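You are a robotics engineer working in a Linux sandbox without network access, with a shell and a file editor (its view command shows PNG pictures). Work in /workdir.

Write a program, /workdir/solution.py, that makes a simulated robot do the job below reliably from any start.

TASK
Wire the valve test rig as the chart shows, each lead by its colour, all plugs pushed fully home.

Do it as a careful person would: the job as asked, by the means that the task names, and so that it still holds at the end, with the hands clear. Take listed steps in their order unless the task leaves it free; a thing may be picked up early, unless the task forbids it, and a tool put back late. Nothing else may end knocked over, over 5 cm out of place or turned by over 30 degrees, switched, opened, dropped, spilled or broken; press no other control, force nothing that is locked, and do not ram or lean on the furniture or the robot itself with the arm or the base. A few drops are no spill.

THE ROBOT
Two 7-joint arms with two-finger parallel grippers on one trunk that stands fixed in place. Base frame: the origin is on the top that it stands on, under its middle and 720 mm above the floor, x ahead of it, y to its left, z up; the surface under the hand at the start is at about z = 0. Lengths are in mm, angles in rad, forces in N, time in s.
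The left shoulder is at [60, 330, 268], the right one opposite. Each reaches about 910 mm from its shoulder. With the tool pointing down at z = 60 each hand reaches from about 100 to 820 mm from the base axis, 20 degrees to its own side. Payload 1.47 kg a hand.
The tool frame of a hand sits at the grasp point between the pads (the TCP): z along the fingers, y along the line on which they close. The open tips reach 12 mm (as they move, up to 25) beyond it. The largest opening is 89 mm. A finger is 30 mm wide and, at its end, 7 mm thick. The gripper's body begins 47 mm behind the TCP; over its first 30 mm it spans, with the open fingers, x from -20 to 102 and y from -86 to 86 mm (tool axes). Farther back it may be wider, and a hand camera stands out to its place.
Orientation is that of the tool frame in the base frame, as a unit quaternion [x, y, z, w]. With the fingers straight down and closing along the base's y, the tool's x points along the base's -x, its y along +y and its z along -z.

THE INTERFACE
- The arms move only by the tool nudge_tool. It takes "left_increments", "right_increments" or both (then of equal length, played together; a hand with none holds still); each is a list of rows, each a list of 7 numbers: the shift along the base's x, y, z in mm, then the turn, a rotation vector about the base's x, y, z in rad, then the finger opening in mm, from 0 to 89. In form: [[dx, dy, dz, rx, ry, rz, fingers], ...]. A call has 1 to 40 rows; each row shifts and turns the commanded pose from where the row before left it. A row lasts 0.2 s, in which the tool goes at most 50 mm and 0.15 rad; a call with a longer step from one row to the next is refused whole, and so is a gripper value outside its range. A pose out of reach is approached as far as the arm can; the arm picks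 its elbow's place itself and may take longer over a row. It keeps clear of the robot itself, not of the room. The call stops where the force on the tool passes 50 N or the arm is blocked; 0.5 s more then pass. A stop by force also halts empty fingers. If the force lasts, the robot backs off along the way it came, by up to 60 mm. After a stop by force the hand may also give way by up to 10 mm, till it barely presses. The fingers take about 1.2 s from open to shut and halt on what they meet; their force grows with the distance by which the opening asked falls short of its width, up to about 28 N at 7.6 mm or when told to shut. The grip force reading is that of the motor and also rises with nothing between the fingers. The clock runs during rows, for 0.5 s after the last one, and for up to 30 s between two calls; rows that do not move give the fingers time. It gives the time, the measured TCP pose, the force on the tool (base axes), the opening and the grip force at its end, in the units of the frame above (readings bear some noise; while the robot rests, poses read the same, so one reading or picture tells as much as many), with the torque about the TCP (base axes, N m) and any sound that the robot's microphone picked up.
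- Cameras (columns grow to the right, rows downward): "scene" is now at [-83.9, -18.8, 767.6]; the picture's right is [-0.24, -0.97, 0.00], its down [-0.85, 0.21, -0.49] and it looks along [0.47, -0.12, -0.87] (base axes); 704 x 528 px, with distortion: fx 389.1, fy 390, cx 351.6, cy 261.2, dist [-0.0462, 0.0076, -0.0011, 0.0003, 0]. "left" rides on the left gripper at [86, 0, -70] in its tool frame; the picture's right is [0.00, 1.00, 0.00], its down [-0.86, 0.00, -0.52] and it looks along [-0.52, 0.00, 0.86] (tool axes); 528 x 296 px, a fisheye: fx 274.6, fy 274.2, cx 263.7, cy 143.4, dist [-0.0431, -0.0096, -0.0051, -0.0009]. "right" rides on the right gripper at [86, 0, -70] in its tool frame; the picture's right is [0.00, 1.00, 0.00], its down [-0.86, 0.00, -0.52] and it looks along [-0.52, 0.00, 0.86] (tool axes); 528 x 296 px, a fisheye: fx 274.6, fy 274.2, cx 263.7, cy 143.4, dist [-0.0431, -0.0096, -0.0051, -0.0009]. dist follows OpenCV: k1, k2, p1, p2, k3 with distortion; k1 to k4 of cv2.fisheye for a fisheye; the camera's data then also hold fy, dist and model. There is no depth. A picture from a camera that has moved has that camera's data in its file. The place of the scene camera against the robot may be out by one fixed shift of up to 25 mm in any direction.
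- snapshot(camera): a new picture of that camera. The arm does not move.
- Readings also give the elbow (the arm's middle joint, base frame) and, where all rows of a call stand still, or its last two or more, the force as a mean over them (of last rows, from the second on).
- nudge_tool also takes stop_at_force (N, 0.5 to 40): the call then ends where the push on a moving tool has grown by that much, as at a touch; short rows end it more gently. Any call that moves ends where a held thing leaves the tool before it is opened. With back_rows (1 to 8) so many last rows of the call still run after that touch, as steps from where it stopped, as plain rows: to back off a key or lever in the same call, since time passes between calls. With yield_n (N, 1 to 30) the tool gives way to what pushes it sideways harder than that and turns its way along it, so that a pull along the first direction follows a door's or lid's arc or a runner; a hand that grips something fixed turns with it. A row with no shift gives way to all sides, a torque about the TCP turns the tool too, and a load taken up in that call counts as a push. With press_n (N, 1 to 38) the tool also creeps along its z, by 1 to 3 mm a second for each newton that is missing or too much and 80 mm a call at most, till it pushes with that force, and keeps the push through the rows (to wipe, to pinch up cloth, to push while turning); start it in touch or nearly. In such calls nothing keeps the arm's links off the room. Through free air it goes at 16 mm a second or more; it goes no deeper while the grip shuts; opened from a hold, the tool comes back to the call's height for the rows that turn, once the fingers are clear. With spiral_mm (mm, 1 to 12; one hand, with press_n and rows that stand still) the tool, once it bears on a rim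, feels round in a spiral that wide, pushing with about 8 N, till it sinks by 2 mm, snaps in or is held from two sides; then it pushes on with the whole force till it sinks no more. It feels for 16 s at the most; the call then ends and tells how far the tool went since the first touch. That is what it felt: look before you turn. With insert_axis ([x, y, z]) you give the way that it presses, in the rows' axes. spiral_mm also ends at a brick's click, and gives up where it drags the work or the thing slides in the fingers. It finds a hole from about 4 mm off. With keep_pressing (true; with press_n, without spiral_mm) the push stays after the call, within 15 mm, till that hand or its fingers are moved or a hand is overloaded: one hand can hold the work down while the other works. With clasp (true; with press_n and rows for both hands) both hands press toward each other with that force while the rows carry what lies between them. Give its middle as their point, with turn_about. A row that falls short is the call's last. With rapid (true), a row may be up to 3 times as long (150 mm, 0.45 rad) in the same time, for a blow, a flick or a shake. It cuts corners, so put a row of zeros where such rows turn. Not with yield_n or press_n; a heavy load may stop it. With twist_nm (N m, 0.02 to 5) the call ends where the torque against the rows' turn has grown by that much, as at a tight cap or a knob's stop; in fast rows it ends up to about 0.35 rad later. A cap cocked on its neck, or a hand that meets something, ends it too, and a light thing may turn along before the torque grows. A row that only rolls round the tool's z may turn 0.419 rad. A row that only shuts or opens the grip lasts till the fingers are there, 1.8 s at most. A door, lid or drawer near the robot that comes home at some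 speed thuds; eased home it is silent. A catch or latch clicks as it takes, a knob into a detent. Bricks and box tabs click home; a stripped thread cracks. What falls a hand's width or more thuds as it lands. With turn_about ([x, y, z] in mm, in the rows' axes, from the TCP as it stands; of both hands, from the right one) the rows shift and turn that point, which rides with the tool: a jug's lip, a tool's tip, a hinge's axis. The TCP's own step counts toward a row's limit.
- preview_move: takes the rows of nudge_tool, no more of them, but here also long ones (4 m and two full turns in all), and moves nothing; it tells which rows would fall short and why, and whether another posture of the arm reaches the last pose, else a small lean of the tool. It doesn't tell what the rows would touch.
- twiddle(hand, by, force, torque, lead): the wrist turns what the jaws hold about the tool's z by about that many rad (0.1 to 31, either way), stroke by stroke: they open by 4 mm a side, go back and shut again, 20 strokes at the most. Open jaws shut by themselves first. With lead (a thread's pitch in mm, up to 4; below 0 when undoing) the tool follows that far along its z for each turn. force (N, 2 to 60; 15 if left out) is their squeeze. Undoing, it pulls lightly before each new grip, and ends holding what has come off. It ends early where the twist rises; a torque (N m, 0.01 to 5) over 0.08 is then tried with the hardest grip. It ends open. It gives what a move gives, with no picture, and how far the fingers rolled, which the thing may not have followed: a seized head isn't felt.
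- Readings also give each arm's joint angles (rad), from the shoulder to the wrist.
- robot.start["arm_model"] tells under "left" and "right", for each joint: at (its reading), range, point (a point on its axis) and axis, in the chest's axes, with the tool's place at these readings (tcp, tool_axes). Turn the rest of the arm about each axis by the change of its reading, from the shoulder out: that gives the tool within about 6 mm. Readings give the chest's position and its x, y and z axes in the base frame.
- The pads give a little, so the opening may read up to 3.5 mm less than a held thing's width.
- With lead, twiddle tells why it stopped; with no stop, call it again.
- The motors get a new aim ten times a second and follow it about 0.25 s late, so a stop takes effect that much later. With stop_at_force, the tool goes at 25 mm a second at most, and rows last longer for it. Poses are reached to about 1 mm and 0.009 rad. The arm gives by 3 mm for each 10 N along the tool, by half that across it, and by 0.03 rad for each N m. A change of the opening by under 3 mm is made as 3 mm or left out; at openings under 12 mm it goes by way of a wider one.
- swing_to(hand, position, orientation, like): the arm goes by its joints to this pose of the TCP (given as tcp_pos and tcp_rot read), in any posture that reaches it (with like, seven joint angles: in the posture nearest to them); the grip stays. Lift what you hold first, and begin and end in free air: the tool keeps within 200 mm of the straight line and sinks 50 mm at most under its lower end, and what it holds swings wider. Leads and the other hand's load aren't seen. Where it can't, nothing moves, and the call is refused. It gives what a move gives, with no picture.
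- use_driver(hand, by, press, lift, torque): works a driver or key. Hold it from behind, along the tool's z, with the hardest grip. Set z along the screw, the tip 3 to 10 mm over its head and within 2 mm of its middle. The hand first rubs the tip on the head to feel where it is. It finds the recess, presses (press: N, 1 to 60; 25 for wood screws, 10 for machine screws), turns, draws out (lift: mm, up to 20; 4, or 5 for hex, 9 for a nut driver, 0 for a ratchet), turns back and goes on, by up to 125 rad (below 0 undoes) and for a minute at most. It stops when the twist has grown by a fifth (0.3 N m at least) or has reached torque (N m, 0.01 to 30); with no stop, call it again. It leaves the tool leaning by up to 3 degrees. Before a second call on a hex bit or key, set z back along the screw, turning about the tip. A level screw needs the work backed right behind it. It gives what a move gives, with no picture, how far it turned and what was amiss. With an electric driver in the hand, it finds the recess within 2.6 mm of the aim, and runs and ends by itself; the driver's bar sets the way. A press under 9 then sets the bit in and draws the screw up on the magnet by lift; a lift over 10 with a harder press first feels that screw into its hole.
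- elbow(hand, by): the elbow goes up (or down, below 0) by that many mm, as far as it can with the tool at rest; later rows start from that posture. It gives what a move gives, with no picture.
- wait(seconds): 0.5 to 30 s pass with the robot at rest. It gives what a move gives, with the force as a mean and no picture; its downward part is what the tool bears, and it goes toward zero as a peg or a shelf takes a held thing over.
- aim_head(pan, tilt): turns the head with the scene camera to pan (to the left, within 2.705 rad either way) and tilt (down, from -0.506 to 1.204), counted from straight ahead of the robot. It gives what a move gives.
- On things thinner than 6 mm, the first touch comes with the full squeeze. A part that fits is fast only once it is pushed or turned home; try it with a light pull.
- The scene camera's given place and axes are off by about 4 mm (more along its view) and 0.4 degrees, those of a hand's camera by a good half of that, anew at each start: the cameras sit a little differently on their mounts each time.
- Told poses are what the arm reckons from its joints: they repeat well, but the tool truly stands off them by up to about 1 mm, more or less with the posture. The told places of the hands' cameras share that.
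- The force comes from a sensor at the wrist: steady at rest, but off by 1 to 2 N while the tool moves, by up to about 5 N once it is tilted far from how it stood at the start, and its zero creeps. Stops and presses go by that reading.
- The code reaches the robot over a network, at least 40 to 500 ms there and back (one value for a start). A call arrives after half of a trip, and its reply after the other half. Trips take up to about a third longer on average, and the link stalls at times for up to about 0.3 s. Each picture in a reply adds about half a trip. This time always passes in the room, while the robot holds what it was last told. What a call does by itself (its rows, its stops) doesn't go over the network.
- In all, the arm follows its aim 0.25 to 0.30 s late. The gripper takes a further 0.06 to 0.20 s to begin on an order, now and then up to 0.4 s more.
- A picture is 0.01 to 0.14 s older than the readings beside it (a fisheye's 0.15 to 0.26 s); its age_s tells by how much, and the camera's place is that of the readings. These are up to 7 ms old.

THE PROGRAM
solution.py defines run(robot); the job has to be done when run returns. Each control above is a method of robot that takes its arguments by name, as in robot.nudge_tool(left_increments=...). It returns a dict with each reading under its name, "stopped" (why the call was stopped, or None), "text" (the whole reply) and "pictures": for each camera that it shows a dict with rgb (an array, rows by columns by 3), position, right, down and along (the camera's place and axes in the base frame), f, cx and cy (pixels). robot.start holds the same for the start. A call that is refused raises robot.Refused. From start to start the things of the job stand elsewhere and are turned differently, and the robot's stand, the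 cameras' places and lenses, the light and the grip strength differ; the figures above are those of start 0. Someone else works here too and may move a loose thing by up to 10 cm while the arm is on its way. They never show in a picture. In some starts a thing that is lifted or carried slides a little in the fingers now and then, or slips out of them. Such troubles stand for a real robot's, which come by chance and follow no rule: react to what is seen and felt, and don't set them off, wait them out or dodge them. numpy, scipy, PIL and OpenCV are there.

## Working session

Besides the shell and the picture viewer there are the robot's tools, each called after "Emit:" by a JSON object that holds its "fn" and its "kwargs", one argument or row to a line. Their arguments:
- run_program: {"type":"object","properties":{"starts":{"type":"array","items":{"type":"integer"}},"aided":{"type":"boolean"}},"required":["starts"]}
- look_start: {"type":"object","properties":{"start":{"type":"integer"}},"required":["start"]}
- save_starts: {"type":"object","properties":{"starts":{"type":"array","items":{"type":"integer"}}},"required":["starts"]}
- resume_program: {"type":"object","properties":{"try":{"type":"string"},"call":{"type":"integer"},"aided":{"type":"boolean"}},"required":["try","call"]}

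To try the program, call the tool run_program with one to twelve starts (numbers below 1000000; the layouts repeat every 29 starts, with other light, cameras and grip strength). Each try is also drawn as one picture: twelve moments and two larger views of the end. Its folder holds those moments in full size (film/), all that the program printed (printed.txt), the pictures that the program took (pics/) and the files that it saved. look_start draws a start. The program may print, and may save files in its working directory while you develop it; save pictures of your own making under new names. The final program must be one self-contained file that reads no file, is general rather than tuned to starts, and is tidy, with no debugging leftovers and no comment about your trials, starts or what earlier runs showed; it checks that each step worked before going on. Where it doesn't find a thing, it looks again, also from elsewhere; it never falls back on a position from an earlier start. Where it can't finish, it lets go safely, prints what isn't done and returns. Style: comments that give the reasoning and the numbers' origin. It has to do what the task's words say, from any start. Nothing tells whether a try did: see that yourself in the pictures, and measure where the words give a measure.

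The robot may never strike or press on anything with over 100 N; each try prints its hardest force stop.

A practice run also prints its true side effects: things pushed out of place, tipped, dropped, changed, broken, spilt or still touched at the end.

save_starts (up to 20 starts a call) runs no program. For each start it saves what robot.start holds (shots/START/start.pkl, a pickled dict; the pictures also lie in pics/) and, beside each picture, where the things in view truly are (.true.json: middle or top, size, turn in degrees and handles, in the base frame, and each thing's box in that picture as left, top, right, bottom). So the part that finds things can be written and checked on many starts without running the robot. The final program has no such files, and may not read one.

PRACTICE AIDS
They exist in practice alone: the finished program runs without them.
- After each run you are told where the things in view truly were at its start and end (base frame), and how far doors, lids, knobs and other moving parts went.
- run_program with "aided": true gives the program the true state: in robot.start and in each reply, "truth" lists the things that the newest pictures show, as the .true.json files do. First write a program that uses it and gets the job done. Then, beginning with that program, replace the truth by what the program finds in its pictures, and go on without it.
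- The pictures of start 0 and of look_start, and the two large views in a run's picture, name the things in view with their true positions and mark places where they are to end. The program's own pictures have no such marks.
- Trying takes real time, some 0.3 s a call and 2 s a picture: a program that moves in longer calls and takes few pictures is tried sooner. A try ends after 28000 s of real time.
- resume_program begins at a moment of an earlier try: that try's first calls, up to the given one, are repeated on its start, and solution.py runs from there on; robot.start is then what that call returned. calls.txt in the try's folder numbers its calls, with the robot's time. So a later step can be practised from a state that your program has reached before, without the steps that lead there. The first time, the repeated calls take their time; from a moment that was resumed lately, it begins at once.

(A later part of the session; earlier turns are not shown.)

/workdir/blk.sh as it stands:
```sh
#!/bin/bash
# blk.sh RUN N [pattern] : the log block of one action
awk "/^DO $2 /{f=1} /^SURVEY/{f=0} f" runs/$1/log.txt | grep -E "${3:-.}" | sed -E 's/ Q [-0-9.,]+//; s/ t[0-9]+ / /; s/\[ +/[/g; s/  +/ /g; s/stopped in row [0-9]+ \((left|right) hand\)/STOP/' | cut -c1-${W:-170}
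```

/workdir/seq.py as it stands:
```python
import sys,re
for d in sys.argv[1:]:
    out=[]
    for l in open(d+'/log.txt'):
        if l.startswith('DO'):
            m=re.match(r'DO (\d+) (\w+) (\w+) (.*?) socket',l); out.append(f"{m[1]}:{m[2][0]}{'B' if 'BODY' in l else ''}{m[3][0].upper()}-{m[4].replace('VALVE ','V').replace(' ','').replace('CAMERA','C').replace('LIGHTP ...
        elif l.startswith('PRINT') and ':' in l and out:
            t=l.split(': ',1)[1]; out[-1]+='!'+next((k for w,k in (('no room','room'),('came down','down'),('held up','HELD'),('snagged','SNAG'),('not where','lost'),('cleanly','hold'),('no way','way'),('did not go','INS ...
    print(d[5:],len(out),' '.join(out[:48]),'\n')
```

Emit:
{"fn": "run_program", "kwargs": {
  "starts": [152,154,161,164,167,173,145,146,147,148,150,151]
}}

```text
start 152: the program ran to its end; ended at 1175 s after 878 calls; force stops 0; side effects: none; picture: runs/033_start152/film.png
truly, at the start (base frame, mm): black lead middle [247.0, -372.0, 3.0]; black plug middle [225.0, -184.0, 8.0], turned 16.0 degrees; black plug middle [268.0, -559.0, 8.0], turned 49.0 degrees; black lead middle [117.0, 74.0, 3.0]; black plug middle [99.0, -113.0, 8.0], turned 159.0 degrees; black plug middle [133.0, 262.0, 8.0], turned 166.0 degrees; red lead middle [327.0, 49.0, 3.0]; red plug middle [319.0, -129.0, 7.0], turned 172.0 degrees; red plug middle [333.0, 227.0, 7.0], turned 163.0 degrees; red lead middle [196.0, -249.0, 3.0]; red plug middle [213.0, -72.0, 7.0], turned 48.0 degrees; red plug middle [178.0, -427.0, 7.0], turned 35.0 degrees; teal lead middle [196.0, 25.0, 3.0]; teal plug middle [141.0, -148.0, 7.0], turned 0.0 degrees; teal plug middle [250.0, 197.0, 7.0], turned 157.0 degrees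; yellow lead middle [286.0, -267.0, 3.0]
truly, at the end (base frame, mm): black lead middle [269.0, -294.0, 24.0]; black plug middle [369.0, -205.0, 40.0], turned -90.0 degrees; black plug middle [369.0, -365.0, 40.0], turned -90.0 degrees; black lead middle [275.0, -9.0, 41.0]; black plug middle [369.0, -115.0, 40.0], turned -91.0 degrees; black plug middle [369.0, 90.0, 40.0], turned -90.0 degrees; red lead middle [264.0, 21.0, 30.0]; red plug middle [359.0, -26.0, 40.0], turned -88.0 degrees; red plug middle [359.0, 45.0, 40.0], turned -91.0 degrees; red lead middle [268.0, -248.0, 32.0]; red plug middle [359.0, -160.0, 40.0], turned 63.0 degrees; red plug middle [359.0, -320.0, 40.0], turned -92.0 degrees; teal lead middle [290.0, 54.0, 27.0]; teal plug middle [361.0, -70.0, 40.0], turned -97.0 degrees; teal plug middle [361.0, 177.0, 40.0], turned -84.0 degrees; yellow lead middle [297.0, -341.0, 28.0]
DRIVE B: no room for the fingers
All twelve plugs are home.

start 154: the program ran to its end; ended at 1999 s after 1298 calls; force stops 0; side effects: none; picture: runs/033_start154/film.png
truly, at the start (base frame, mm): black lead middle [252.0, -153.0, 3.0]; black plug middle [230.0, 34.0, 8.0], turned 16.0 degrees; black plug middle [272.0, -341.0, 8.0], turned 49.0 degrees; black lead middle [180.0, 377.0, 3.0]; black plug middle [174.0, 189.0, 8.0], turned 163.0 degrees; black plug middle [183.0, 566.0, 8.0], turned 170.0 degrees; red lead middle [352.0, 404.0, 3.0]; red plug middle [332.0, 228.0, 7.0], turned 168.0 degrees; red plug middle [370.0, 582.0, 7.0], turned 159.0 degrees; red lead middle [162.0, -80.0, 3.0]; red plug middle [144.0, 97.0, 7.0], turned 61.0 degrees; red plug middle [178.0, -258.0, 7.0], turned 46.0 degrees; teal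 lead middle [257.0, 334.0, 3.0]; teal plug middle [248.0, 153.0, 7.0], turned 15.0 degrees; teal plug middle [264.0, 514.0, 7.0], turned 172.0 degrees; yellow lead middle [345.0, -128.0, 3.0]
truly, at the end (base frame, mm): black lead middle [270.0, -43.0, 20.0]; black plug middle [369.0, 45.0, 40.0], turned -61.0 degrees; black plug middle [368.0, -115.0, 40.0], turned -93.0 degrees; black lead middle [281.0, 247.0, 32.0]; black plug middle [369.0, 135.0, 40.0], turned 94.0 degrees; black plug middle [369.0, 339.0, 40.0], turned -90.0 degrees; red lead middle [310.0, 323.0, 16.0]; red plug middle [349.0, 202.0, 7.0], turned -161.0 degrees; red plug middle [359.0, 295.0, 40.0], turned -90.0 degrees; red lead middle [269.0, 4.0, 23.0]; red plug middle [359.0, 90.0, 40.0], turned -68.0 degrees; red plug middle [359.0, -70.0, 40.0], turned -94.0 degrees; teal lead middle [288.0, 300.0, 27.0]; teal plug middle [361.0, 180.0, 40.0], turned -95.0 degrees; teal plug middle [361.0, 427.0, 40.0], turned -88.0 degrees; yellow lead middle [276.0, -109.0, 33.0]
HEAT A: the left arm was held up
HEAT A: the left arm was held up
HEAT A: the lead snagged
TRIGGER: a finger came down on something
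TRIGGER: no room for the fingers
Not known to be home: HEAT A

start 161: the program ran to its end; ended at 1227 s after 973 calls; force stops 0; side effects: none; picture: runs/033_start161/film.png
truly, at the start (base frame, mm): black lead middle [252.0, -381.0, 3.0]; black plug middle [268.0, -193.0, 8.0], turned 5.0 degrees; black plug middle [234.0, -568.0, 8.0], turned 37.0 degrees; black lead middle [147.0, 1.0, 3.0]; black plug middle [121.0, -185.0, 8.0], turned 156.0 degrees; black plug middle [172.0, 188.0, 8.0], turned 164.0 degrees; red lead middle [342.0, 92.0, 3.0]; red plug middle [343.0, -86.0, 7.0], turned 175.0 degrees; red plug middle [337.0, 271.0, 7.0], turned 166.0 degrees; red lead middle [174.0, -351.0, 3.0]; red plug middle [210.0, -177.0, 7.0], turned 43.0 degrees; red plug middle [136.0, -525.0, 7.0], turned 29.0 degrees; teal lead middle [289.0, 167.0, 3.0]; teal plug middle [280.0, -13.0, 7.0], turned 15.0 degrees; teal plug middle [296.0, 347.0, 7.0], turned 172.0 degrees; yellow lead middle [324.0, -300.0, 3.0]
truly, at the end (base frame, mm): black lead middle [270.0, -294.0, 23.0]; black plug middle [369.0, -205.0, 40.0], turned 62.0 degrees; black plug middle [369.0, -365.0, 40.0], turned -91.0 degrees; black lead middle [276.0, -9.0, 30.0]; black plug middle [369.0, -115.0, 40.0], turned -96.0 degrees; black plug middle [369.0, 90.0, 40.0], turned -89.0 degrees; red lead middle [266.0, 27.0, 21.0]; red plug middle [358.0, -26.0, 39.0], turned 105.0 degrees; red plug middle [358.0, 45.0, 40.0], turned 90.0 degrees; red lead middle [269.0, -248.0, 26.0]; red plug middle [359.0, -160.0, 40.0], turned -44.0 degrees; red plug middle [359.0, -320.0, 40.0], turned -91.0 degrees; teal lead middle [288.0, 54.0, 29.0]; teal plug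 middle [361.0, -70.0, 40.0], turned -105.0 degrees; teal plug middle [361.0, 177.0, 40.0], turned -90.0 degrees; yellow lead middle [280.0, -351.0, 23.0]
LIGHT: no room for the fingers
VALVE B HEAT: a finger came down on something
All twelve plugs are home.

start 164: the program ran to its end; ended at 1495 s after 1087 calls; force stops 0; side effects: none; picture: runs/033_start164/film.png
truly, at the start (base frame, mm): black lead middle [252.0, -441.0, 3.0]; black plug middle [268.0, -253.0, 8.0], turned 2.0 degrees; black plug middle [236.0, -629.0, 8.0], turned 13.0 degrees; black lead middle [119.0, -49.0, 3.0]; black plug middle [80.0, -233.0, 8.0], turned 153.0 degrees; black plug middle [155.0, 136.0, 8.0], turned 160.0 degrees; red lead middle [342.0, -51.0, 3.0]; red plug middle [342.0, -228.0, 7.0], turned 175.0 degrees; red plug middle [340.0, 128.0, 7.0], turned 165.0 degrees; red lead middle [189.0, -326.0, 3.0]; red plug middle [203.0, -149.0, 7.0], turned 51.0 degrees; red plug middle [174.0, -504.0, 7.0], turned 36.0 degrees; teal lead middle [325.0, 124.0, 3.0]; teal plug middle [286.0, -53.0, 7.0], turned 6.0 degrees; teal plug middle [363.0, 300.0, 7.0], turned 162.0 degrees; yellow lead middle [291.0, -342.0, 3.0]
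truly, at the end (base frame, mm): black lead middle [275.0, -354.0, 24.0]; black plug middle [369.0, -256.0, 40.0], turned -84.0 degrees; black plug middle [369.0, -416.0, 40.0], turned -90.0 degrees; black lead middle [276.0, -58.0, 29.0]; black plug middle [369.0, -165.0, 40.0], turned 102.0 degrees; black plug middle [369.0, 39.0, 40.0], turned 86.0 degrees; red lead middle [267.0, -22.0, 20.0]; red plug middle [359.0, -76.0, 40.0], turned -107.0 degrees; red plug middle [359.0, -5.0, 40.0], turned -87.0 degrees; red lead middle [268.0, -299.0, 31.0]; red plug middle [359.0, -211.0, 40.0], turned -87.0 degrees; red plug middle [359.0, -371.0, 40.0], turned -93.0 degrees; teal lead middle [288.0, 4.0, 30.0]; teal plug middle [361.0, -120.0, 40.0], turned -92.0 degrees; teal plug middle [361.0, 127.0, 40.0], turned -89.0 degrees; yellow lead middle [276.0, -398.0, 23.0]
LIGHT: a finger came down on something
All twelve plugs are home.

start 167: the program ran to its end; ended at 2367 s after 1790 calls; force stops 0; side effects: none; picture: runs/033_start167/film.png
truly, at the start (base frame, mm): black lead middle [172.0, -187.0, 3.0]; black plug middle [193.0, 2.0, 8.0], turned 0.0 degrees; black plug middle [166.0, -374.0, 8.0], turned 78.0 degrees; black lead middle [167.0, 127.0, 3.0]; black plug middle [150.0, -60.0, 8.0], turned 161.0 degrees; black plug middle [182.0, 316.0, 8.0], turned 167.0 degrees; red lead middle [383.0, 166.0, 3.0]; red plug middle [393.0, -12.0, 7.0], turned 166.0 degrees; red plug middle [370.0, 344.0, 7.0], turned 171.0 degrees; red lead middle [205.0, -270.0, 3.0]; red plug middle [194.0, -92.0, 7.0], turned 63.0 degrees; red plug middle [215.0, -448.0, 7.0], turned 43.0 degrees; teal lead middle [389.0, 283.0, 4.0];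 teal plug middle [376.0, 105.0, 7.0], turned 90.0 degrees; teal plug middle [374.0, 463.0, 7.0], turned 179.0 degrees; yellow lead middle [340.0, -195.0, 3.0]
truly, at the end (base frame, mm): black lead middle [324.0, -188.0, 29.0]; black plug middle [419.0, -105.0, 40.0], turned 86.0 degrees; black plug middle [419.0, -265.0, 40.0], turned -89.0 degrees; black lead middle [335.0, 77.0, 29.0]; black plug middle [419.0, -15.0, 40.0], turned 96.0 degrees; black plug middle [419.0, 190.0, 40.0], turned -89.0 degrees; red lead middle [330.0, 76.0, 26.0]; red plug middle [409.0, 75.0, 40.0], turned -92.0 degrees; red plug middle [409.0, 145.0, 40.0], turned -88.0 degrees; red lead middle [321.0, -150.0, 24.0]; red plug middle [409.0, -60.0, 40.0], turned 81.0 degrees; red plug middle [409.0, -220.0, 40.0], turned 92.0 degrees; teal lead middle [346.0, 146.0, 34.0]; teal plug middle [411.0, 30.0, 40.0], turned 89.0 degrees; teal plug middle [411.0, 277.0, 40.0], turned 92.0 degrees; yellow lead middle [344.0, -242.0, 22.0]
LIGHT: the lead snagged
VALVE A HEAT: no room for the fingers
VALVE B HEAT: a finger came down on something
VALVE B DRIVE: the plug did not go into its socket
VALVE B DRIVE: the plug did not go into its socket
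LIGHT: no room for the fingers
VALVE B DRIVE: the plug did not go into its socket
VALVE B DRIVE: the lead is not where it was seen
VALVE B DRIVE: the lead is not where it was seen
LIGHT: the lead snagged
VALVE B DRIVE: the plug did not go into its socket
VALVE B DRIVE: the plug did not go into its socket
VALVE B DRIVE: the lead snagged
VALVE B DRIVE: no room for the fingers
VALVE B DRIVE: the lead snagged
Not known to be home: LIGHT, LIGHT POWER, TRIGGER, CAMERA TRIGGER

start 173: the program ran to its end; ended at 1150 s after 793 calls; force stops 0; side effects: none; picture: runs/033_start173/film.png
truly, at the start (base frame, mm): black lead middle [290.0, -414.0, 3.0]; black plug middle [281.0, -225.0, 8.0], turned 10.0 degrees; black plug middle [297.0, -602.0, 8.0], turned 152.0 degrees; black lead middle [150.0, 6.0, 3.0]; black plug middle [181.0, -179.0, 8.0], turned 174.0 degrees; black plug middle [116.0, 192.0, 8.0], turned -179.0 degrees; red lead middle [367.0, 56.0, 3.0]; red plug middle [388.0, -120.0, 7.0], turned -179.0 degrees; red plug middle [343.0, 233.0, 7.0], turned 176.0 degrees; red lead middle [276.0, -351.0, 4.0]; red plug middle [321.0, -179.0, 7.0], turned -14.0 degrees; red plug middle [224.0, -522.0, 7.0], turned 164.0 degrees; teal lead middle [384.0, 143.0, 4.0]; teal plug middle [340.0, -30.0, 7.0], turned -31.0 degrees; teal plug middle [424.0, 318.0, 7.0], turned 166.0 degrees; yellow lead middle [380.0, -432.0, 3.0]
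truly, at the end (base frame, mm): black lead middle [319.0, -295.0, 25.0]; black plug middle [419.0, -205.0, 40.0], turned -86.0 degrees; black plug middle [419.0, -365.0, 40.0], turned -94.0 degrees; black lead middle [326.0, -9.0, 31.0]; black plug middle [419.0, -115.0, 40.0], turned -115.0 degrees; black plug middle [419.0, 90.0, 40.0], turned -90.0 degrees; red lead middle [322.0, 24.0, 22.0]; red plug middle [409.0, -25.0, 40.0], turned -102.0 degrees; red plug middle [409.0, 45.0, 40.0], turned 84.0 degrees; red lead middle [320.0, -249.0, 24.0]; red plug middle [409.0, -160.0, 40.0], turned 87.0 degrees; red plug middle [409.0, -320.0, 40.0], turned -94.0 degrees; teal lead middle [340.0, 55.0, 26.0]; teal plug middle [411.0, -70.0, 40.0], turned 96.0 degrees; teal plug middle [411.0, 177.0, 40.0], turned -88.0 degrees; yellow lead middle [327.0, -357.0, 23.0]
All twelve plugs are home.

start 145: the program ran to its end; ended at 1072 s after 783 calls; force stops 0; side effects: none; picture: runs/033_start145/film.png
truly, at the start (base frame, mm): black lead middle [288.0, -375.0, 3.0]; black plug middle [298.0, -186.0, 8.0], turned 7.0 degrees; black plug middle [277.0, -563.0, 8.0], turned 39.0 degrees; black lead middle [202.0, 99.0, 3.0]; black plug middle [197.0, -89.0, 8.0], turned 163.0 degrees; black plug middle [203.0, 288.0, 8.0], turned 171.0 degrees; red lead middle [375.0, 128.0, 3.0]; red plug middle [364.0, -50.0, 7.0], turned 171.0 degrees; red plug middle [384.0, 306.0, 7.0], turned 162.0 degrees; red lead middle [164.0, -257.0, 3.0]; red plug middle [160.0, -78.0, 7.0], turned 56.0 degrees; red plug middle [166.0, -435.0, 7.0], turned 41.0 degrees; teal lead middle [291.0, 119.0, 3.0]; teal plug middle [268.0, -60.0, 7.0], turned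 11.0 degrees; teal plug middle [313.0, 298.0, 7.0], turned 167.0 degrees; yellow lead middle [363.0, -415.0, 3.0]
truly, at the end (base frame, mm): black lead middle [320.0, -294.0, 23.0]; black plug middle [419.0, -205.0, 40.0], turned -87.0 degrees; black plug middle [419.0, -365.0, 40.0], turned -91.0 degrees; black lead middle [325.0, -9.0, 35.0]; black plug middle [419.0, -115.0, 40.0], turned -94.0 degrees; black plug middle [419.0, 90.0, 40.0], turned -89.0 degrees; red lead middle [315.0, 25.0, 22.0]; red plug middle [409.0, -25.0, 40.0], turned -107.0 degrees; red plug middle [409.0, 45.0, 40.0], turned -89.0 degrees; red lead middle [319.0, -248.0, 25.0]; red plug middle [409.0, -160.0, 40.0], turned -80.0 degrees; red plug middle [409.0, -320.0, 40.0], turned -93.0 degrees; teal lead middle [339.0, 54.0, 27.0]; teal plug middle [411.0, -70.0, 40.0], turned -94.0 degrees; teal plug middle [411.0, 177.0, 40.0], turned -88.0 degrees; yellow lead middle [327.0, -357.0, 23.0]
All twelve plugs are home.

start 146: the program ran to its end; ended at 1199 s after 854 calls; force stops 0; side effects: none; picture: runs/033_start146/film.png
truly, at the start (base frame, mm): black lead middle [308.0, -315.0, 3.0]; black plug middle [305.0, -127.0, 8.0], turned 10.0 degrees; black plug middle [308.0, -503.0, 8.0], turned 43.0 degrees; black lead middle [137.0, 100.0, 3.0]; black plug middle [81.0, -80.0, 8.0], turned 147.0 degrees; black plug middle [190.0, 281.0, 8.0], turned 155.0 degrees; red lead middle [347.0, 198.0, 3.0]; red plug middle [332.0, 21.0, 7.0], turned 170.0 degrees; red plug middle [359.0, 376.0, 7.0], turned 160.0 degrees; red lead middle [210.0, -243.0, 3.0]; red plug middle [243.0, -68.0, 7.0], turned 44.0 degrees; red plug middle [176.0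, -418.0, 7.0], turned 30.0 degrees; teal lead middle [235.0, 209.0, 3.0]; teal plug middle [281.0, 34.0, 7.0], turned 33.0 degrees; teal plug middle [187.0, 383.0, 7.0], turned -170.0 degrees; yellow lead middle [394.0, -336.0, 3.0]
truly, at the end (base frame, mm): black lead middle [320.0, -194.0, 23.0]; black plug middle [419.0, -105.0, 40.0], turned -78.0 degrees; black plug middle [419.0, -265.0, 40.0], turned -91.0 degrees; black lead middle [326.0, 83.0, 39.0]; black plug middle [419.0, -15.0, 40.0], turned 89.0 degrees; black plug middle [419.0, 190.0, 40.0], turned 91.0 degrees; red lead middle [314.0, 125.0, 23.0]; red plug middle [409.0, 74.0, 40.0], turned -94.0 degrees; red plug middle [409.0, 145.0, 40.0], turned -89.0 degrees; red lead middle [318.0, -148.0, 29.0]; red plug middle [409.0, -61.0, 40.0], turned 83.0 degrees; red plug middle [409.0, -220.0, 40.0], turned -92.0 degrees; teal lead middle [339.0, 154.0, 27.0]; teal plug middle [411.0, 30.0, 40.0], turned -92.0 degrees; teal plug middle [411.0, 277.0, 40.0], turned -88.0 degrees; yellow lead middle [327.0, -256.0, 23.0]
DRIVE A: no way on for the left arm
All twelve plugs are home.

start 147: the program ran to its end; ended at 985 s after 817 calls; force stops 0; side effects: none; picture: runs/033_start147/film.png
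truly, at the start (base frame, mm): black lead middle [303.0, -408.0, 3.0]; black plug middle [300.0, -219.0, 8.0], turned 11.0 degrees; black plug middle [303.0, -596.0, 8.0], turned 43.0 degrees; black lead middle [165.0, -3.0, 3.0]; black plug middle [114.0, -185.0, 8.0], turned 149.0 degrees; black plug middle [213.0, 179.0, 8.0], turned 156.0 degrees; red lead middle [371.0, 82.0, 3.0]; red plug middle [359.0, -95.0, 7.0], turned 171.0 degrees; red plug middle [380.0, 260.0, 7.0], turned 161.0 degrees; red lead middle [224.0, -388.0, 3.0]; red plug middle [199.0, -211.0, 7.0], turned 63.0 degrees; red plug middle [248.0, -564.0, 7.0], turned 49.0 degrees; teal lead middle [277.0, 83.0, 3.0]; teal plug middle [289.0, -97.0, 7.0], turned 22.0 degrees; teal plug middle [264.0, 263.0, 7.0], turned 179.0 degrees; yellow lead middle [404.0, -437.0, 3.0]
truly, at the end (base frame, mm): black lead middle [320.0, -294.0, 22.0]; black plug middle [419.0, -205.0, 40.0], turned 83.0 degrees; black plug middle [419.0, -365.0, 40.0], turned -92.0 degrees; black lead middle [325.0, -8.0, 35.0]; black plug middle [419.0, -115.0, 40.0], turned -92.0 degrees; black plug middle [419.0, 90.0, 40.0], turned -88.0 degrees; red lead middle [314.0, 25.0, 22.0]; red plug middle [409.0, -26.0, 40.0], turned -98.0 degrees; red plug middle [409.0, 45.0, 40.0], turned -89.0 degrees; red lead middle [319.0, -248.0, 25.0]; red plug middle [409.0, -160.0, 40.0], turned -8.0 degrees; red plug middle [409.0, -320.0, 40.0], turned -92.0 degrees; teal lead middle [339.0, 54.0, 27.0]; teal plug middle [411.0, -70.0, 40.0], turned -96.0 degrees; teal plug middle [411.0, 177.0, 40.0], turned -88.0 degrees; yellow lead middle [329.0, -361.0, 23.0]
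All twelve plugs are home.

start 148: the program ran to its end; ended at 948 s after 792 calls; force stops 0; side effects: none; picture: runs/033_start148/film.png
truly, at the start (base frame, mm): black lead middle [172.0, -261.0, 3.0]; black plug middle [170.0, -72.0, 8.0], turned 11.0 degrees; black plug middle [173.0, -449.0, 8.0], turned 43.0 degrees; black lead middle [185.0, 112.0, 3.0]; black plug middle [208.0, -75.0, 8.0], turned 171.0 degrees; black plug middle [160.0, 299.0, 8.0], turned 179.0 degrees; red lead middle [363.0, 101.0, 3.0]; red plug middle [379.0, -76.0, 7.0], turned 180.0 degrees; red plug middle [345.0, 278.0, 7.0], turned 170.0 degrees; red lead middle [277.0, -347.0, 3.0]; red plug middle [300.0, -170.0, 7.0], turned 48.0 degrees; red plug middle [253.0, -523.0, 7.0], turned 33.0 degrees; teal lead middle [264.0, 118.0, 3.0]; teal plug middle [297.0, -60.0, 7.0], turned 29.0 degrees; teal plug middle [229.0, 295.0, 7.0], turned -175.0 degrees; yellow lead middle [369.0, -404.0, 3.0]
truly, at the end (base frame, mm): black lead middle [319.0, -294.0, 26.0]; black plug middle [419.0, -205.0, 40.0], turned 88.0 degrees; black plug middle [419.0, -365.0, 40.0], turned 93.0 degrees; black lead middle [326.0, -8.0, 35.0]; black plug middle [419.0, -115.0, 40.0], turned 92.0 degrees; black plug middle [419.0, 90.0, 40.0], turned -88.0 degrees; red lead middle [314.0, 25.0, 22.0]; red plug middle [409.0, -25.0, 40.0], turned -96.0 degrees; red plug middle [409.0, 45.0, 40.0], turned -88.0 degrees; red lead middle [320.0, -249.0, 24.0]; red plug middle [409.0, -160.0, 40.0], turned 83.0 degrees; red plug middle [409.0, -320.0, 40.0], turned -92.0 degrees; teal lead middle [339.0, 55.0, 27.0]; teal plug middle [411.0, -70.0, 40.0], turned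 148.0 degrees; teal plug middle [411.0, 177.0, 40.0], turned -89.0 degrees; yellow lead middle [327.0, -357.0, 24.0]
All twelve plugs are home.

start 150: the program ran to its end; ended at 948 s after 787 calls; force stops 0; side effects: none; picture: runs/033_start150/film.png
truly, at the start (base frame, mm): black lead middle [228.0, -205.0, 3.0]; black plug middle [167.0, -27.0, 8.0], turned 28.0 degrees; black plug middle [279.0, -387.0, 8.0], turned 167.0 degrees; black lead middle [254.0, 256.0, 4.0]; black plug middle [254.0, 68.0, 8.0], turned -16.0 degrees; black plug middle [252.0, 444.0, 8.0], turned -180.0 degrees; red lead middle [341.0, 167.0, 3.0]; red plug middle [334.0, -11.0, 7.0], turned 172.0 degrees; red plug middle [347.0, 345.0, 7.0], turned 163.0 degrees; red lead middle [303.0, -350.0, 4.0]; red plug middle [252.0, -180.0, 7.0], turned 18.0 degrees; red plug middle [344.0, -524.0, 7.0], turned -180.0 degrees; teal lead middle [267.0, 114.0, 4.0]; teal plug middle [264.0, -67.0, 7.0], turned 179.0 degrees; teal plug middle [273.0, 294.0, 7.0], turned -18.0 degrees; yellow lead middle [319.0, -306.0, 3.0]
truly, at the end (base frame, mm): black lead middle [321.0, -196.0, 25.0]; black plug middle [419.0, -105.0, 40.0], turned -82.0 degrees; black plug middle [419.0, -265.0, 40.0], turned -90.0 degrees; black lead middle [338.0, 104.0, 32.0]; black plug middle [419.0, -15.0, 40.0], turned 89.0 degrees; black plug middle [419.0, 190.0, 40.0], turned -90.0 degrees; red lead middle [324.0, 133.0, 19.0]; red plug middle [409.0, 74.0, 40.0], turned -98.0 degrees; red plug middle [409.0, 145.0, 40.0], turned -88.0 degrees; red lead middle [320.0, -149.0, 24.0]; red plug middle [409.0, -60.0, 40.0], turned -88.0 degrees; red plug middle [409.0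, -220.0, 40.0], turned -92.0 degrees; teal lead middle [340.0, 148.0, 31.0]; teal plug middle [411.0, 30.0, 40.0], turned -93.0 degrees; teal plug middle [411.0, 277.0, 40.0], turned 90.0 degrees; yellow lead middle [327.0, -258.0, 23.0]
VALVE B DRIVE: no room for the fingers
All twelve plugs are home.

start 151: the program ran to its end; ended at 1389 s after 1041 calls; force stops 0; side effects: none; picture: runs/033_start151/film.png
truly, at the start (base frame, mm): black lead middle [288.0, -317.0, 3.0]; black plug middle [293.0, -128.0, 8.0], turned 8.0 degrees; black plug middle [281.0, -505.0, 8.0], turned 40.0 degrees; black lead middle [182.0, 108.0, 3.0]; black plug middle [165.0, -79.0, 8.0], turned 159.0 degrees; black plug middle [198.0, 296.0, 8.0], turned 166.0 degrees; red lead middle [368.0, 184.0, 3.0]; red plug middle [359.0, 6.0, 7.0], turned 172.0 degrees; red plug middle [375.0, 363.0, 7.0], turned 162.0 degrees; red lead middle [138.0, -171.0, 3.0]; red plug middle [92.0, 1.0, 7.0], turned 70.0 degrees; red plug middle [183.0, -344.0, 7.0], turned 55.0 degrees; teal lead middle [290.0, 202.0, 3.0]; teal plug middle [303.0, 22.0, 7.0], turned 22.0 degrees; teal plug middle [275.0, 382.0, 7.0], turned 179.0 degrees; yellow lead middle [393.0, -308.0, 3.0]
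truly, at the end (base frame, mm): black lead middle [324.0, -198.0, 20.0]; black plug middle [419.0, -106.0, 40.0], turned -87.0 degrees; black plug middle [419.0, -266.0, 40.0], turned -91.0 degrees; black lead middle [325.0, 91.0, 28.0]; black plug middle [419.0, -15.0, 40.0], turned -106.0 degrees; black plug middle [417.0, 189.0, 40.0], turned -88.0 degrees; red lead middle [336.0, 129.0, 19.0]; red plug middle [409.0, 74.0, 40.0], turned -93.0 degrees; red plug middle [409.0, 144.0, 40.0], turned -90.0 degrees; red lead middle [333.0, -161.0, 25.0]; red plug middle [409.0, -221.0, 40.0], turned -94.0 degrees; red plug middle [409.0, -61.0, 40.0], turned -124.0 degrees; teal lead middle [337.0, 152.0, 31.0]; teal plug middle [411.0, 30.0, 40.0], turned -95.0 degrees; teal plug middle [411.0, 277.0, 40.0], turned -91.0 degrees; yellow lead middle [331.0, -262.0, 22.0]
TRIGGER: the lead snagged
All twelve plugs are home.
```

```bash
cd /workdir && python3 seq.py runs/033_start* | grep . ; grep "INSPECT.*False" runs/033_start*/log.txt; for d in runs/033_start*; do echo $d snaps $(grep -c "HEARD.*snap" $d/log.txt) shoves $(grep -c "shove<" $d/log.txt) refused $(grep -c REFUSED $d/log.txt) heard $(grep -o "HEARD [a-z ,]*" $d/log.txt | sort | uniq -c | tr '\n' ' '); done; n=$(grep "^DO.*connect.*VALVE A DRIVE" runs/033_start151/log.txt | tail -1 | cut -d' ' -f2); W=200 ./blk.sh 033_start151 $n "DO|take|push|insert|shove|connect l|connect r"
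```

```text
033_start145 14 39:tBL-HEATA 68:cR-HEATA 116:cL-TRIGGER 166:cL-DRIVEB 221:cR-LIGHT 274:cR-DRIVEA 332:cL-HEATB 383:cL-VAHEAT 437:tR-VBHEAT 472:cR-VBHEAT 529:cL-VADRIVE 585:cR-VBDRIVE 643:cL-LP 692:cR-CTRIGGER 
033_start146 15 39:tBL-TRIGGER 68:tL-DRIVEA!way 88:tL-DRIVEA 121:cR-HEATA 171:cL-TRIGGER 219:cL-DRIVEB 272:cR-LIGHT 320:cR-DRIVEA 382:cL-HEATB 465:cL-VAHEAT 516:cR-VBHEAT 590:cL-VADRIVE 650:cR-VBDRIVE 707:cL-LP 765:cR-CTRIGGER 
033_start147 15 41:tL-HEATA 70:tBL-TRIGGER 101:cR-HEATA 150:cR-TRIGGER 204:tBR-CTRIGGER 233:cL-DRIVEB 288:cR-LIGHT 337:cR-DRIVEA 398:cL-HEATB 450:cL-VAHEAT 503:cR-VBHEAT 559:cL-VADRIVE 617:cR-VBDRIVE 675:cL-LP 725:cR-CTRIGGER 
033_start148 14 39:tBL-HEATA 72:tBL-TRIGGER 105:cR-HEATA 154:cL-TRIGGER 205:cL-DRIVEB 265:cR-LIGHT 314:cR-DRIVEA 370:cL-HEATB 418:cL-VAHEAT 472:cR-VBHEAT 529:cL-VADRIVE 587:cR-VBDRIVE 651:cL-LP 701:cR-CTRIGGER 
033_start150 14 39:cR-HEATA 90:cL-TRIGGER 138:cL-DRIVEB 198:cR-LIGHT 249:cR-DRIVEA 307:cL-HEATB 359:cL-VAHEAT 410:cR-VBHEAT 471:cL-VADRIVE 535:cR-VBDRIVE!room 554:tL-VBDRIVE 587:cL-VBDRIVE 646:cL-LP 698:cR-CTRIGGER 
033_start151 19 39:tBL-HEATA 70:tL-TRIGGER!SNAG 102:tBR-TRIGGER 133:cR-HEATA 187:tL-VAHEAT 220:cL-TRIGGER 270:tR-CTRIGGER 301:cL-DRIVEB 354:cR-LIGHT 403:cR-DRIVEA 460:cL-VAHEAT 512:tBR-VBHEAT 543:cR-HEATB 626:cL-VADRIVE 707:cR-VBDRIVE 768:cL-LP 816:cR-CTRIGGER 906:tL-VBHEAT 939:cL-VBHEAT 
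033_start152 16 39:tBL-HEATA 74:cR-HEATA 128:cL-TRIGGER 185:cL-DRIVEB!room 200:tL-DRIVEB 229:cL-DRIVEB 287:cR-LIGHT 340:cR-DRIVEA 401:cL-HEATB 452:cL-VAHEAT 503:tBR-VBHEAT 538:cR-VBHEAT 610:cL-VADRIVE 669:cR-VBDRIVE 732:cL-LP 781:cR-CTRIGGER 
033_start154 25 52:tBL-HEATA!HELD 76:tBL-HEATA!HELD 99:tBL-HEATA!SNAG 138:tR-TRIGGER!down 162:tR-TRIGGER!room 181:tR-TRIGGER 223:cL-DRIVEA 299:cL-DRIVEB 361:cL-HEATB 416:tBL-LIGHT 450:cL-LIGHT 520:cL-VAHEAT 581:tR-VBHEAT 618:cR-VBHEAT 672:tBL-VADRIVE 710:cL-VADRIVE 771:cR-VBDRIVE 830:cL-LP 883:tBR-CTRIGGER 913:tR-CTRIGGER 942:tR-CTRIGGER 971:tR-TRIGGER 1027:cR-TRIGGER 1079:tL-CTRIGGER 1116:cR-CTRIGGER!HEAT A 
033_start161 19 39:tBL-TRIGGER 74:tL-HEATA 116:cL-TRIGGER 170:tL-CTRIGGER 204:cL-DRIVEB 263:cL-HEATB 315:cR-HEATA 362:cR-LIGHT!room 377:tL-LIGHT 408:cR-LIGHT 462:cR-DRIVEA 521:cL-VAHEAT 581:tBR-VBHEAT!down 604:tR-VBHEAT 636:cR-VBHEAT 710:cL-VADRIVE 769:cR-VBDRIVE 830:cL-LP 878:cR-CTRIGGER 
033_start164 19 52:tBL-TRIGGER 83:tL-HEATA 131:cR-TRIGGER 187:cR-DRIVEB 268:cR-HEATB 338:tBR-DRIVEA 373:tL-DRIVEA 406:tL-DRIVEA 440:cR-HEATA 496:cL-LIGHT!down 525:tL-LIGHT 556:cL-LIGHT 630:cL-VAHEAT 679:cR-VBHEAT 736:cL-VADRIVE 793:cR-VBDRIVE 858:cL-LP 905:cR-CTRIGGER 961:cR-DRIVEA 
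033_start167 38 39:tL-HEATA 71:cL-TRIGGER 125:cL-DRIVEB 184:cL-HEATB 233:cR-HEATA 280:cR-LIGHT!SNAG 310:cR-DRIVEA 369:cL-VAHEAT!room 384:cR-VBHEAT!down 415:tL-VBHEAT 444:cR-VBHEAT 522:cL-VADRIVE 581:cR-VBDRIVE!INSERT 651:cR-VBDRIVE!INSERT 722:cL-LP 776:cR-LIGHT!room 791:cR-VBDRIVE!INSERT 870:cR-CTRIGGER 919:cR-VBDRIVE!lost 942:cR-VBDRIVE!lost 962:cR-LIGHT!SNAG 1000:tL-VBDRIVE 1036:tBL-VBDRIVE 1067:cR-VBDRIVE!INSERT 1149:cR-VBDRIVE!INSERT 1214:cL-VAHEAT 1268:cR-LIGHT 1316:tL-VBDRIVE!SNAG 1359:cL-VBDRIVE!room 1374:tL-VBDRIVE!SNAG 1417:cR-VBDRIVE 1542:pR-DRIVEA 1576:pL-VADRIVE 1609:pR-DRIVEB 1642:pL-HEATA 1675:pL-VAHEAT 1728:pR-HEATB 1761:pR-VBHEAT!LIGHT, LIGHT POWER, TRIGGER, CAMERA TRIGGER 
033_start173 14 41:tBR-TRIGGER 72:tL-HEATA 105:cL-TRIGGER 154:cR-LIGHT 213:cR-HEATA 263:cR-DRIVEA 320:cL-DRIVEB 374:cL-HEATB 420:cL-VAHEAT 477:cR-VBHEAT 534:cL-VADRIVE 593:cR-VBDRIVE 652:cL-LP 701:cR-CTRIGGER 
runs/033_start145 snaps 12 shoves 0 refused 0 heard 12 HEARD snap
runs/033_start146 snaps 12 shoves 17 refused 1 heard 12 HEARD snap
runs/033_start147 snaps 12 shoves 0 refused 0 heard 12 HEARD snap
runs/033_start148 snaps 12 shoves 0 refused 0 heard 12 HEARD snap
runs/033_start150 snaps 12 shoves 0 refused 0 heard 12 HEARD snap
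runs/033_start151 snaps 11 shoves 11 refused 0 heard 11 HEARD snap
runs/033_start152 snaps 12 shoves 0 refused 0 heard 12 HEARD snap
runs/033_start154 snaps 11 shoves 0 refused 2 heard 11 HEARD snap
runs/033_start161 snaps 12 shoves 0 refused 0 heard 12 HEARD snap
runs/033_start164 snaps 12 shoves 0 refused 0 heard 12 HEARD snap
runs/033_start167 snaps 12 shoves 30 refused 0 heard 12 HEARD snap
runs/033_start173 snaps 12 shoves 0 refused 0 heard 12 HEARD snap
DO 626 connect left VALVE A DRIVE socket [423.4 188.6 40. ] aim [0.9 0.3 -0.4] [-220. 274.8 27.1 115. 10. 0. ]
631 hover<connect l nudge [0. 0. 0.] -> [203.8 235.5 102. ] [115. 0. -10.1] F [0. -0.2 0.6] M [1 0 0] op 23.6 g 0.2 gap 110 q4 3.03 q7 0.04 
634 come_near<connect l nudge [0. 0. 0.] -> [204.6 238.4 52. ] [112.8 -0.1 -10. ] F [-0.2 -0.2 0.4] M [1 -3 0] op 23.6 g 0.1 gap 128 q4 3.06 q7 0.21 
636 land<take l nudge stop [-2.5 4.4 -6.9] -> [202. 242.6 44.8] [111.4 0. -10. ] F [-0.1 -0.4 0.4] M [4 -2 0] op 23.6 g 0.1 gap 124 q4 3.08 q7 0.19 
638 take<connect l nudge [0. 0. 0.] -> [202.3 242.8 27.5] [111.4 -0.2 -10. ] F [-0.5 -0.7 0.9] M [2 0 1] op 15.6 g 28.3 gap 131 q4 3.08 q7 0.22 
639 lift<connect l nudge stop [0. 0. 25.] -> [202.4 242.7 52.1] [111.4 -0.2 -10. ] F [-0.1 -0.3 0. ] M [1 -2 -1] op 15.6 g 28.0 gap 122 q4 3.08 q7 0.18 
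640 travel<connect l swing -> [205.6 244.7 70.3] [111.4 -0.2 -10. ] F [-0.1 -0.4 0.3] M [3 -2 -1] op 15.6 g 28.0 gap 117 q4 3.06 q7 0.10 
641 travel<connect l swing -> [205.3 243.9 86.8] [111.4 -0.1 -9.9] F [-0.2 -0.4 0.4] M [3 -3 -1] op 15.6 g 27.9 gap 112 q4 3.05 q7 0.05 
642 travel<connect l swing -> [202.2 242.5 102. ] [111.4 -0.2 -10. ] F [0. -0.1 0.2] M [-1 0 0] op 15.6 g 27.7 gap 99 q4 3.05 q7 -0.08 
643 travel<connect l swing -> [215.9 237.6 101.7] [102.9 0. -10. ] F [0. -0.7 0.6] M [7 0 -2] op 15.6 g 27.9 gap 110 q4 3.03 q7 -0.23 
644 travel<connect l swing -> [228.2 233. 100.5] [93.7 -0. -10.1] F [-0.5 -0.4 0.5] M [2 -7 -1] op 15.6 g 28.0 gap 111 q4 3.02 q7 -0.47 
645 travel<connect l swing -> [241.5 226.9 100.2] [84.8 0.1 -10.1] F [0. -0.1 0.4] M [-1 2 0] op 15.6 g 28.0 gap 121 q4 2.99 q7 -0.62 
646 travel<connect l swing -> [253.8 222.2 99.4] [75.7 0.1 -9.8] F [-0.3 -0.3 0.1] M [4 -3 -1] op 15.6 g 27.6 gap 124 q4 2.98 q7 -0.82 
647 travel<connect l swing -> [266.5 217.4 99.1] [66.8 0.1 -9.8] F [-0.2 -0.2 0.1] M [1 -3 0] op 15.6 g 28.0 gap 129 q4 2.97 q7 -0.99 
648 travel<connect l swing -> [279.6 212.1 97.6] [57.3 -0.1 -10.2] F [-0.1 -0.5 0.4] M [6 1 0] op 15.6 g 27.7 gap 136 q4 2.95 q7 -1.13 
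649 travel<connect l swing -> [294. 204.2 96.8] [38.4 -0. -9.8] F [-0.1 0. 0.3] M [-2 0 0] op 15.9 g 27.4 gap 129 q4 2.95 q7 -1.51 
650 travel<connect l swing -> [308.4 196.8 95.2] [19.3 -0.1 -10.1] F [-0.3 -0.3 0.1] M [4 -3 0] op 15.9 g 28.0 gap 135 q4 2.95 q7 -1.84 
651 travel<connect l swing -> [323.5 188.6 93.7] [0.2 0.1 -10.1] F [-0.2 -0.3 0.3] M [2 -3 1] op 15.9 g 27.6 gap 139 q4 2.93 q7 -2.25 
652 travel<connect l swing -> [339.3 188.5 93.5] [0.4 0.1 -10.1] F [-0.1 -0.3 0.6] M [2 -1 1] op 15.9 g 27.8 gap 151 q4 2.89 q7 -2.29 
653 travel<connect l swing -> [355.2 188.3 94.3] [0.2 0.1 -10.1] F [0.2 -0.4 0.1] M [3 3 2] op 15.9 g 28.4 gap 144 q4 2.85 q7 -2.33 
654 insert<connect l nudge [1. 0.6 -35.2] -> [355.7 189.5 58.5] [-0.1 -0.3 -9.9] F [-0.1 -0.2 0.1] M [1 -1 1] op 15.9 g 27.8 gap 118 q4 2.87 q7 -2.33 
655 insert<connect l nudge stop [9.5 -0.6 0.6] -> [366. 188.7 59.6] [0.3 0.3 -9.9] F [-0.2 -0.3 0.3] M [2 -2 1] op 15.9 g 27.9 gap 111 q4 2.83 q7 -2.33 
656 insert<connect l nudge [1.7 0.2 -0.5] -> [368. 188.9 59.3] [0.1 -0. -10.1] F [-0.1 -0.4 0.2] M [3 -1 1] op 15.9 g 28.1 gap 110 q4 2.83 q7 -2.34 
657 push<insert l nudge [5. 0. 0.] -> [372.9 188.6 58.9] [0.1 -0. -10.2] F [-0.4 -0.2 0.3] M [1 -5 0] op 15.9 g 27.8 gap 106 q4 2.82 q7 -2.36 
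658 push<insert l nudge [2.7 0.1 0. ] -> [374.9 188.5 58.8] [0.1 -0. -10.2] F [-0.3 -0.3 0.5] M [2 -3 1] op 15.9 g 27.8 gap 105 q4 2.81 q7 -2.37 
659 push<insert l nudge [2.7 0. 0.1] -> [377.8 188.6 58.8] [0.1 -0. -10.2] F [-1.5 -0.4 0.9] M [1 -2 1] op 15.9 g 27.9 gap 102 q4 2.81 q7 -2.38 
660 push<insert l nudge [2.7 0. 0.2] -> [378.1 188.6 59.3] [-0.1 0.1 -9.5] F [-7.6 -0.2 4.5] M [-1 -3 1] op 15.9 g 27.8 gap 101 q4 2.80 q7 -2.40 
661 push<insert l nudge [2.7 0.1 1.3] -> [383. 188.8 60.4] [0.1 -0.1 -10.1] F [0.2 0. 0.3] M [-2 4 0] op 15.6 g 28.4 gap 100 q4 2.79 q7 -2.40 
662 push<insert l nudge [2.7 0.1 0. ] -> [385.7 189. 60.1] [0.1 -0.1 -10. ] F [-2.7 -0.4 0.9] M [-1 1 -1] op 15.6 g 27.7 gap 98 q4 2.78 q7 -2.42 
663 push<insert l nudge [2.7 0. 0.2] -> [386.7 189.1 60.6] [-0. 0. -9.8] F [-5.2 -1.1 0.4] M [-1 8 -3] op 15.6 g 28.0 gap 97 q4 2.78 q7 -2.43 
664 push<insert l nudge [2.7 -0.2 0.1] -> [387.9 189. 60.4] [-0.1 0. -9.6] F [-7.9 -1.3 1.1] M [0 10 -4] op 15.6 g 28.1 gap 95 q4 2.77 q7 -2.44 
665 push<insert l nudge [2.7 -0.3 0.3] -> [391.4 189.1 60.3] [-0.1 0. -9.8] F [-5.3 -1.7 0.1] M [-2 11 -6] op 15.6 g 28.1 gap 93 q4 2.76 q7 -2.45 
666 push<insert l nudge [2.7 -0.4 -0. ] -> [393.2 188.7 60. ] [0.5 0.2 -10.2] F [-7.8 -0.3 1.4] M [3 11 2] op 15.6 g 28.5 gap 93 q4 2.76 q7 -2.42 
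667 push<insert l nudge [2.7 0. 0.4] -> [394.2 188.9 60.3] [-0.1 0.2 -9.8] F [-11.3 -0.3 3.4] M [2 9 0] op 15.6 g 27.7 gap 92 q4 2.75 q7 -2.45 
668 push<insert l nudge [2.7 0. 1. ] -> [394.9 188.8 60.1] [0.1 0.1 -9.9] F [-15.3 -0.5 3.5] M [-2 15 -2] op 15.6 g 28.0 gap 91 q4 2.75 q7 -2.45 
669 push<insert l nudge [2.7 -0. 1. ] -> [395.6 188.8 60.2] [0. 0.2 -9.6] F [-19.6 -0.5 4.2] M [-4 23 -2] op 15.6 g 27.1 gap 91 q4 2.75 q7 -2.46 
670 push<insert l nudge [2.7 -0. 1.2] -> [396. 188.9 60.3] [-0.1 0.2 -9.4] F [-24.2 -1.1 4. ] M [-5 27 -3] op 15.6 g 28.1 gap 90 q4 2.74 q7 -2.47 
671 push<insert l nudge [2.7 -0.2 1.1] -> [400.5 189.1 60.4] [0.1 -0.2 -9.5] F [-18.8 -1.9 -1. ] M [-2 29 -6] op 15.6 g 27.8 gap 87 q4 2.74 q7 -2.50 
672 push<insert l nudge [2.7 -0.4 -0.4] -> [404. 188.9 60.1] [0.2 0.1 -10. ] F [-15.8 -2.3 -1.9] M [-2 39 -7] op 15.6 g 27.7 gap 87 q4 2.73 q7 -2.48 
673 push<insert l nudge [2.7 -0.6 -0.6] -> [404.2 189. 60.2] [0. 0.1 -9.9] F [-21.4 0.2 2.2] M [0 37 1] op 15.6 g 27.9 gap 86 q4 2.73 q7 -2.49 
674 push<insert l nudge [2.7 0.2 0.6] -> [404.3 189. 60.3] [-0.1 0.1 -9.6] F [-29. 0.1 6. ] M [-7 37 2] op 15.6 g 27.9 gap 86 q4 2.72 q7 -2.50 
675 push<insert l nudge [-1.9 0.2 0.9] -> [403.3 188.9 59.5] [0. 0.1 -11.8] F [-22.2 -0.4 -1.2] M [19 71 -8] op 15.6 g 27.7 gap 90 q4 2.75 q7 -2.41 
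676 push<insert l nudge [1.6 0. -1.3] -> [402.4 189.1 58.6] [0. 0.2 -14.4] F [-27.2 1. 4.1] M [26 78 -7] op 15.6 g 28.1 gap 95 q4 2.77 q7 -2.28 
677 push<insert l nudge [-0.9 0.4 0.2] -> [401.1 189. 57.3] [0.1 -0.2 -17.9] F [-26.8 -0.3 3.3] M [14 73 -2] op 15.6 g 27.8 gap 103 q4 2.79 q7 -2.06 
678 push<insert l nudge [1.4 0. 2.5] -> [402.5 189. 58.9] [-0.1 0. -14. ] F [-27.3 -3.1 -3.5] M [-2 47 -5] op 15.6 g 27.9 gap 94 q4 2.77 q7 -2.31 
679 push<insert l nudge [1.1 -0.8 0.2] -> [404.1 189. 59.8] [-0. -0.1 -9.9] F [-27.7 -0.8 -0.9] M [-9 36 -7] op 15.6 g 27.7 gap 86 q4 2.73 q7 -2.50 
680 push<insert l nudge [0.6 -0.1 0.6] -> [405. 189.1 60.6] [-0. 0. -7.6] F [-27.7 -0.9 -0.7] M [-7 31 -8] op 15.6 g 27.9 gap 82 q4 2.70 q7 -2.58 
681 push<insert l nudge [-1.2 -0.1 -1.1] -> [404.2 188.9 59.8] [0. 0.2 -9.4] F [-24.5 -1.2 -1. ] M [-11 80 -11] op 15.6 g 27.4 gap 85 q4 2.72 q7 -2.51 
682 push<insert l nudge [2.7 -0.2 -0.4] -> [404.1 189. 59.7] [0. 0.1 -9.5] F [-31. -0.8 3.4] M [18 77 -3] op 15.6 g 27.6 gap 85 q4 2.72 q7 -2.51 
683 push<insert l nudge [2.7 -0.1 1. ] -> [404.2 189. 59.7] [0. 0.1 -9.4] F [-36.8 0.9 5. ] M [2 70 -3] op 15.6 g 28.1 gap 85 q4 2.72 q7 -2.51 
684 push<insert l nudge [-20.8 2.3 -8.6] -> [403.8 189.1 59.4] [-0. -0.1 -10.1] F [0.1 -0.7 -0.2] M [4 12 -2] op 15.6 g 27.5 gap 86 q4 2.73 q7 -2.49 
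685 insert<connect l nudge [0. 0. 0.] -> [403.8 189.1 59.3] [-0. -0.1 -10.1] F [-0.1 -0.3 0.8] M [3 2 0] op 23.6 g 0.0 gap 86 q4 2.73 q7 -2.49 
686 shove<insert l nudge stop [-37.5 -0.2 -0.5] -> [366. 189.2 58.5] [-0. -0.1 -10.1] F [0. -0.3 0.5] M [2 1 0] op 23.6 g 0.0 gap 111 q4 2.84 q7 -2.35 
687 shove<insert l nudge [0. 0. 0.] -> [366. 189.2 58.4] [-0. -0.1 -10.1] F [-0.1 -0.4 0.5] M [2 3 0] op 9.6 g 0.1 gap 111 q4 2.84 q7 -2.35 
688 shove<insert l nudge [2.7 0. 0. ] -> [368.4 189.2 58.3] [-0. -0.1 -10.1] F [-0.2 -0.5 0.7] M [4 1 0] op 9.6 g 0.1 gap 109 q4 2.83 q7 -2.36 
689 shove<insert l nudge [2.7 0. 0. ] -> [371.3 189.4 58.3] [-0. -0.1 -10.1] F [-0.2 -0.4 0.6] M [3 0 0] op 9.6 g 0.0 gap 107 q4 2.83 q7 -2.37 
690 shove<insert l nudge [2.7 0. 0. ] -> [374.1 189. 58.2] [0.5 0.5 -10. ] F [-1.4 0.2 0.6] M [0 0 -1] op 9.6 g 0.0 gap 105 q4 2.81 q7 -2.36 
691 shove<insert l nudge [2.7 0. 0. ] -> [374.4 189.2 58.1] [-0.1 0. -9.8] F [-4.5 0.1 2.2] M [0 10 0] op 9.6 g 0.0 gap 104 q4 2.81 q7 -2.39 
692 shove<insert l nudge [2.7 0. 0. ] -> [374.7 189.4 58.4] [-0.2 0.1 -9.5] F [-11.7 -0.6 5.9] M [1 16 0] op 9.6 g 0.0 gap 103 q4 2.81 q7 -2.40 
693 shove<insert l nudge [2.7 0. 0. ] -> [374.7 189.2 58.3] [-0.1 0.4 -9.6] F [-15.9 -0.9 7.5] M [0 23 -1] op 9.6 g 0.1 gap 103 q4 2.81 q7 -2.39 
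694 shove<insert l nudge [2.7 0. 0. ] -> [374.8 189.3 58.3] [0. 0.1 -9.5] F [-21.3 -1.6 8.6] M [1 33 -2] op 9.6 g 0.2 gap 103 q4 2.81 q7 -2.40 
695 shove<insert l nudge [-12.1 0.1 -0.1] -> [372.8 189.1 58.3] [0.1 -0. -10.1] F [0. -0.2 0.6] M [1 1 0] op 9.6 g 0.0 gap 106 q4 2.82 q7 -2.37 
696 shove<insert l nudge [0. 0. 0.] -> [373.1 189.1 58.4] [0.1 -0. -10.2] F [0.1 0. 0.6] M [-1 4 -1] op 23.6 g 0.0 gap 106 q4 2.82 q7 -2.37 
```

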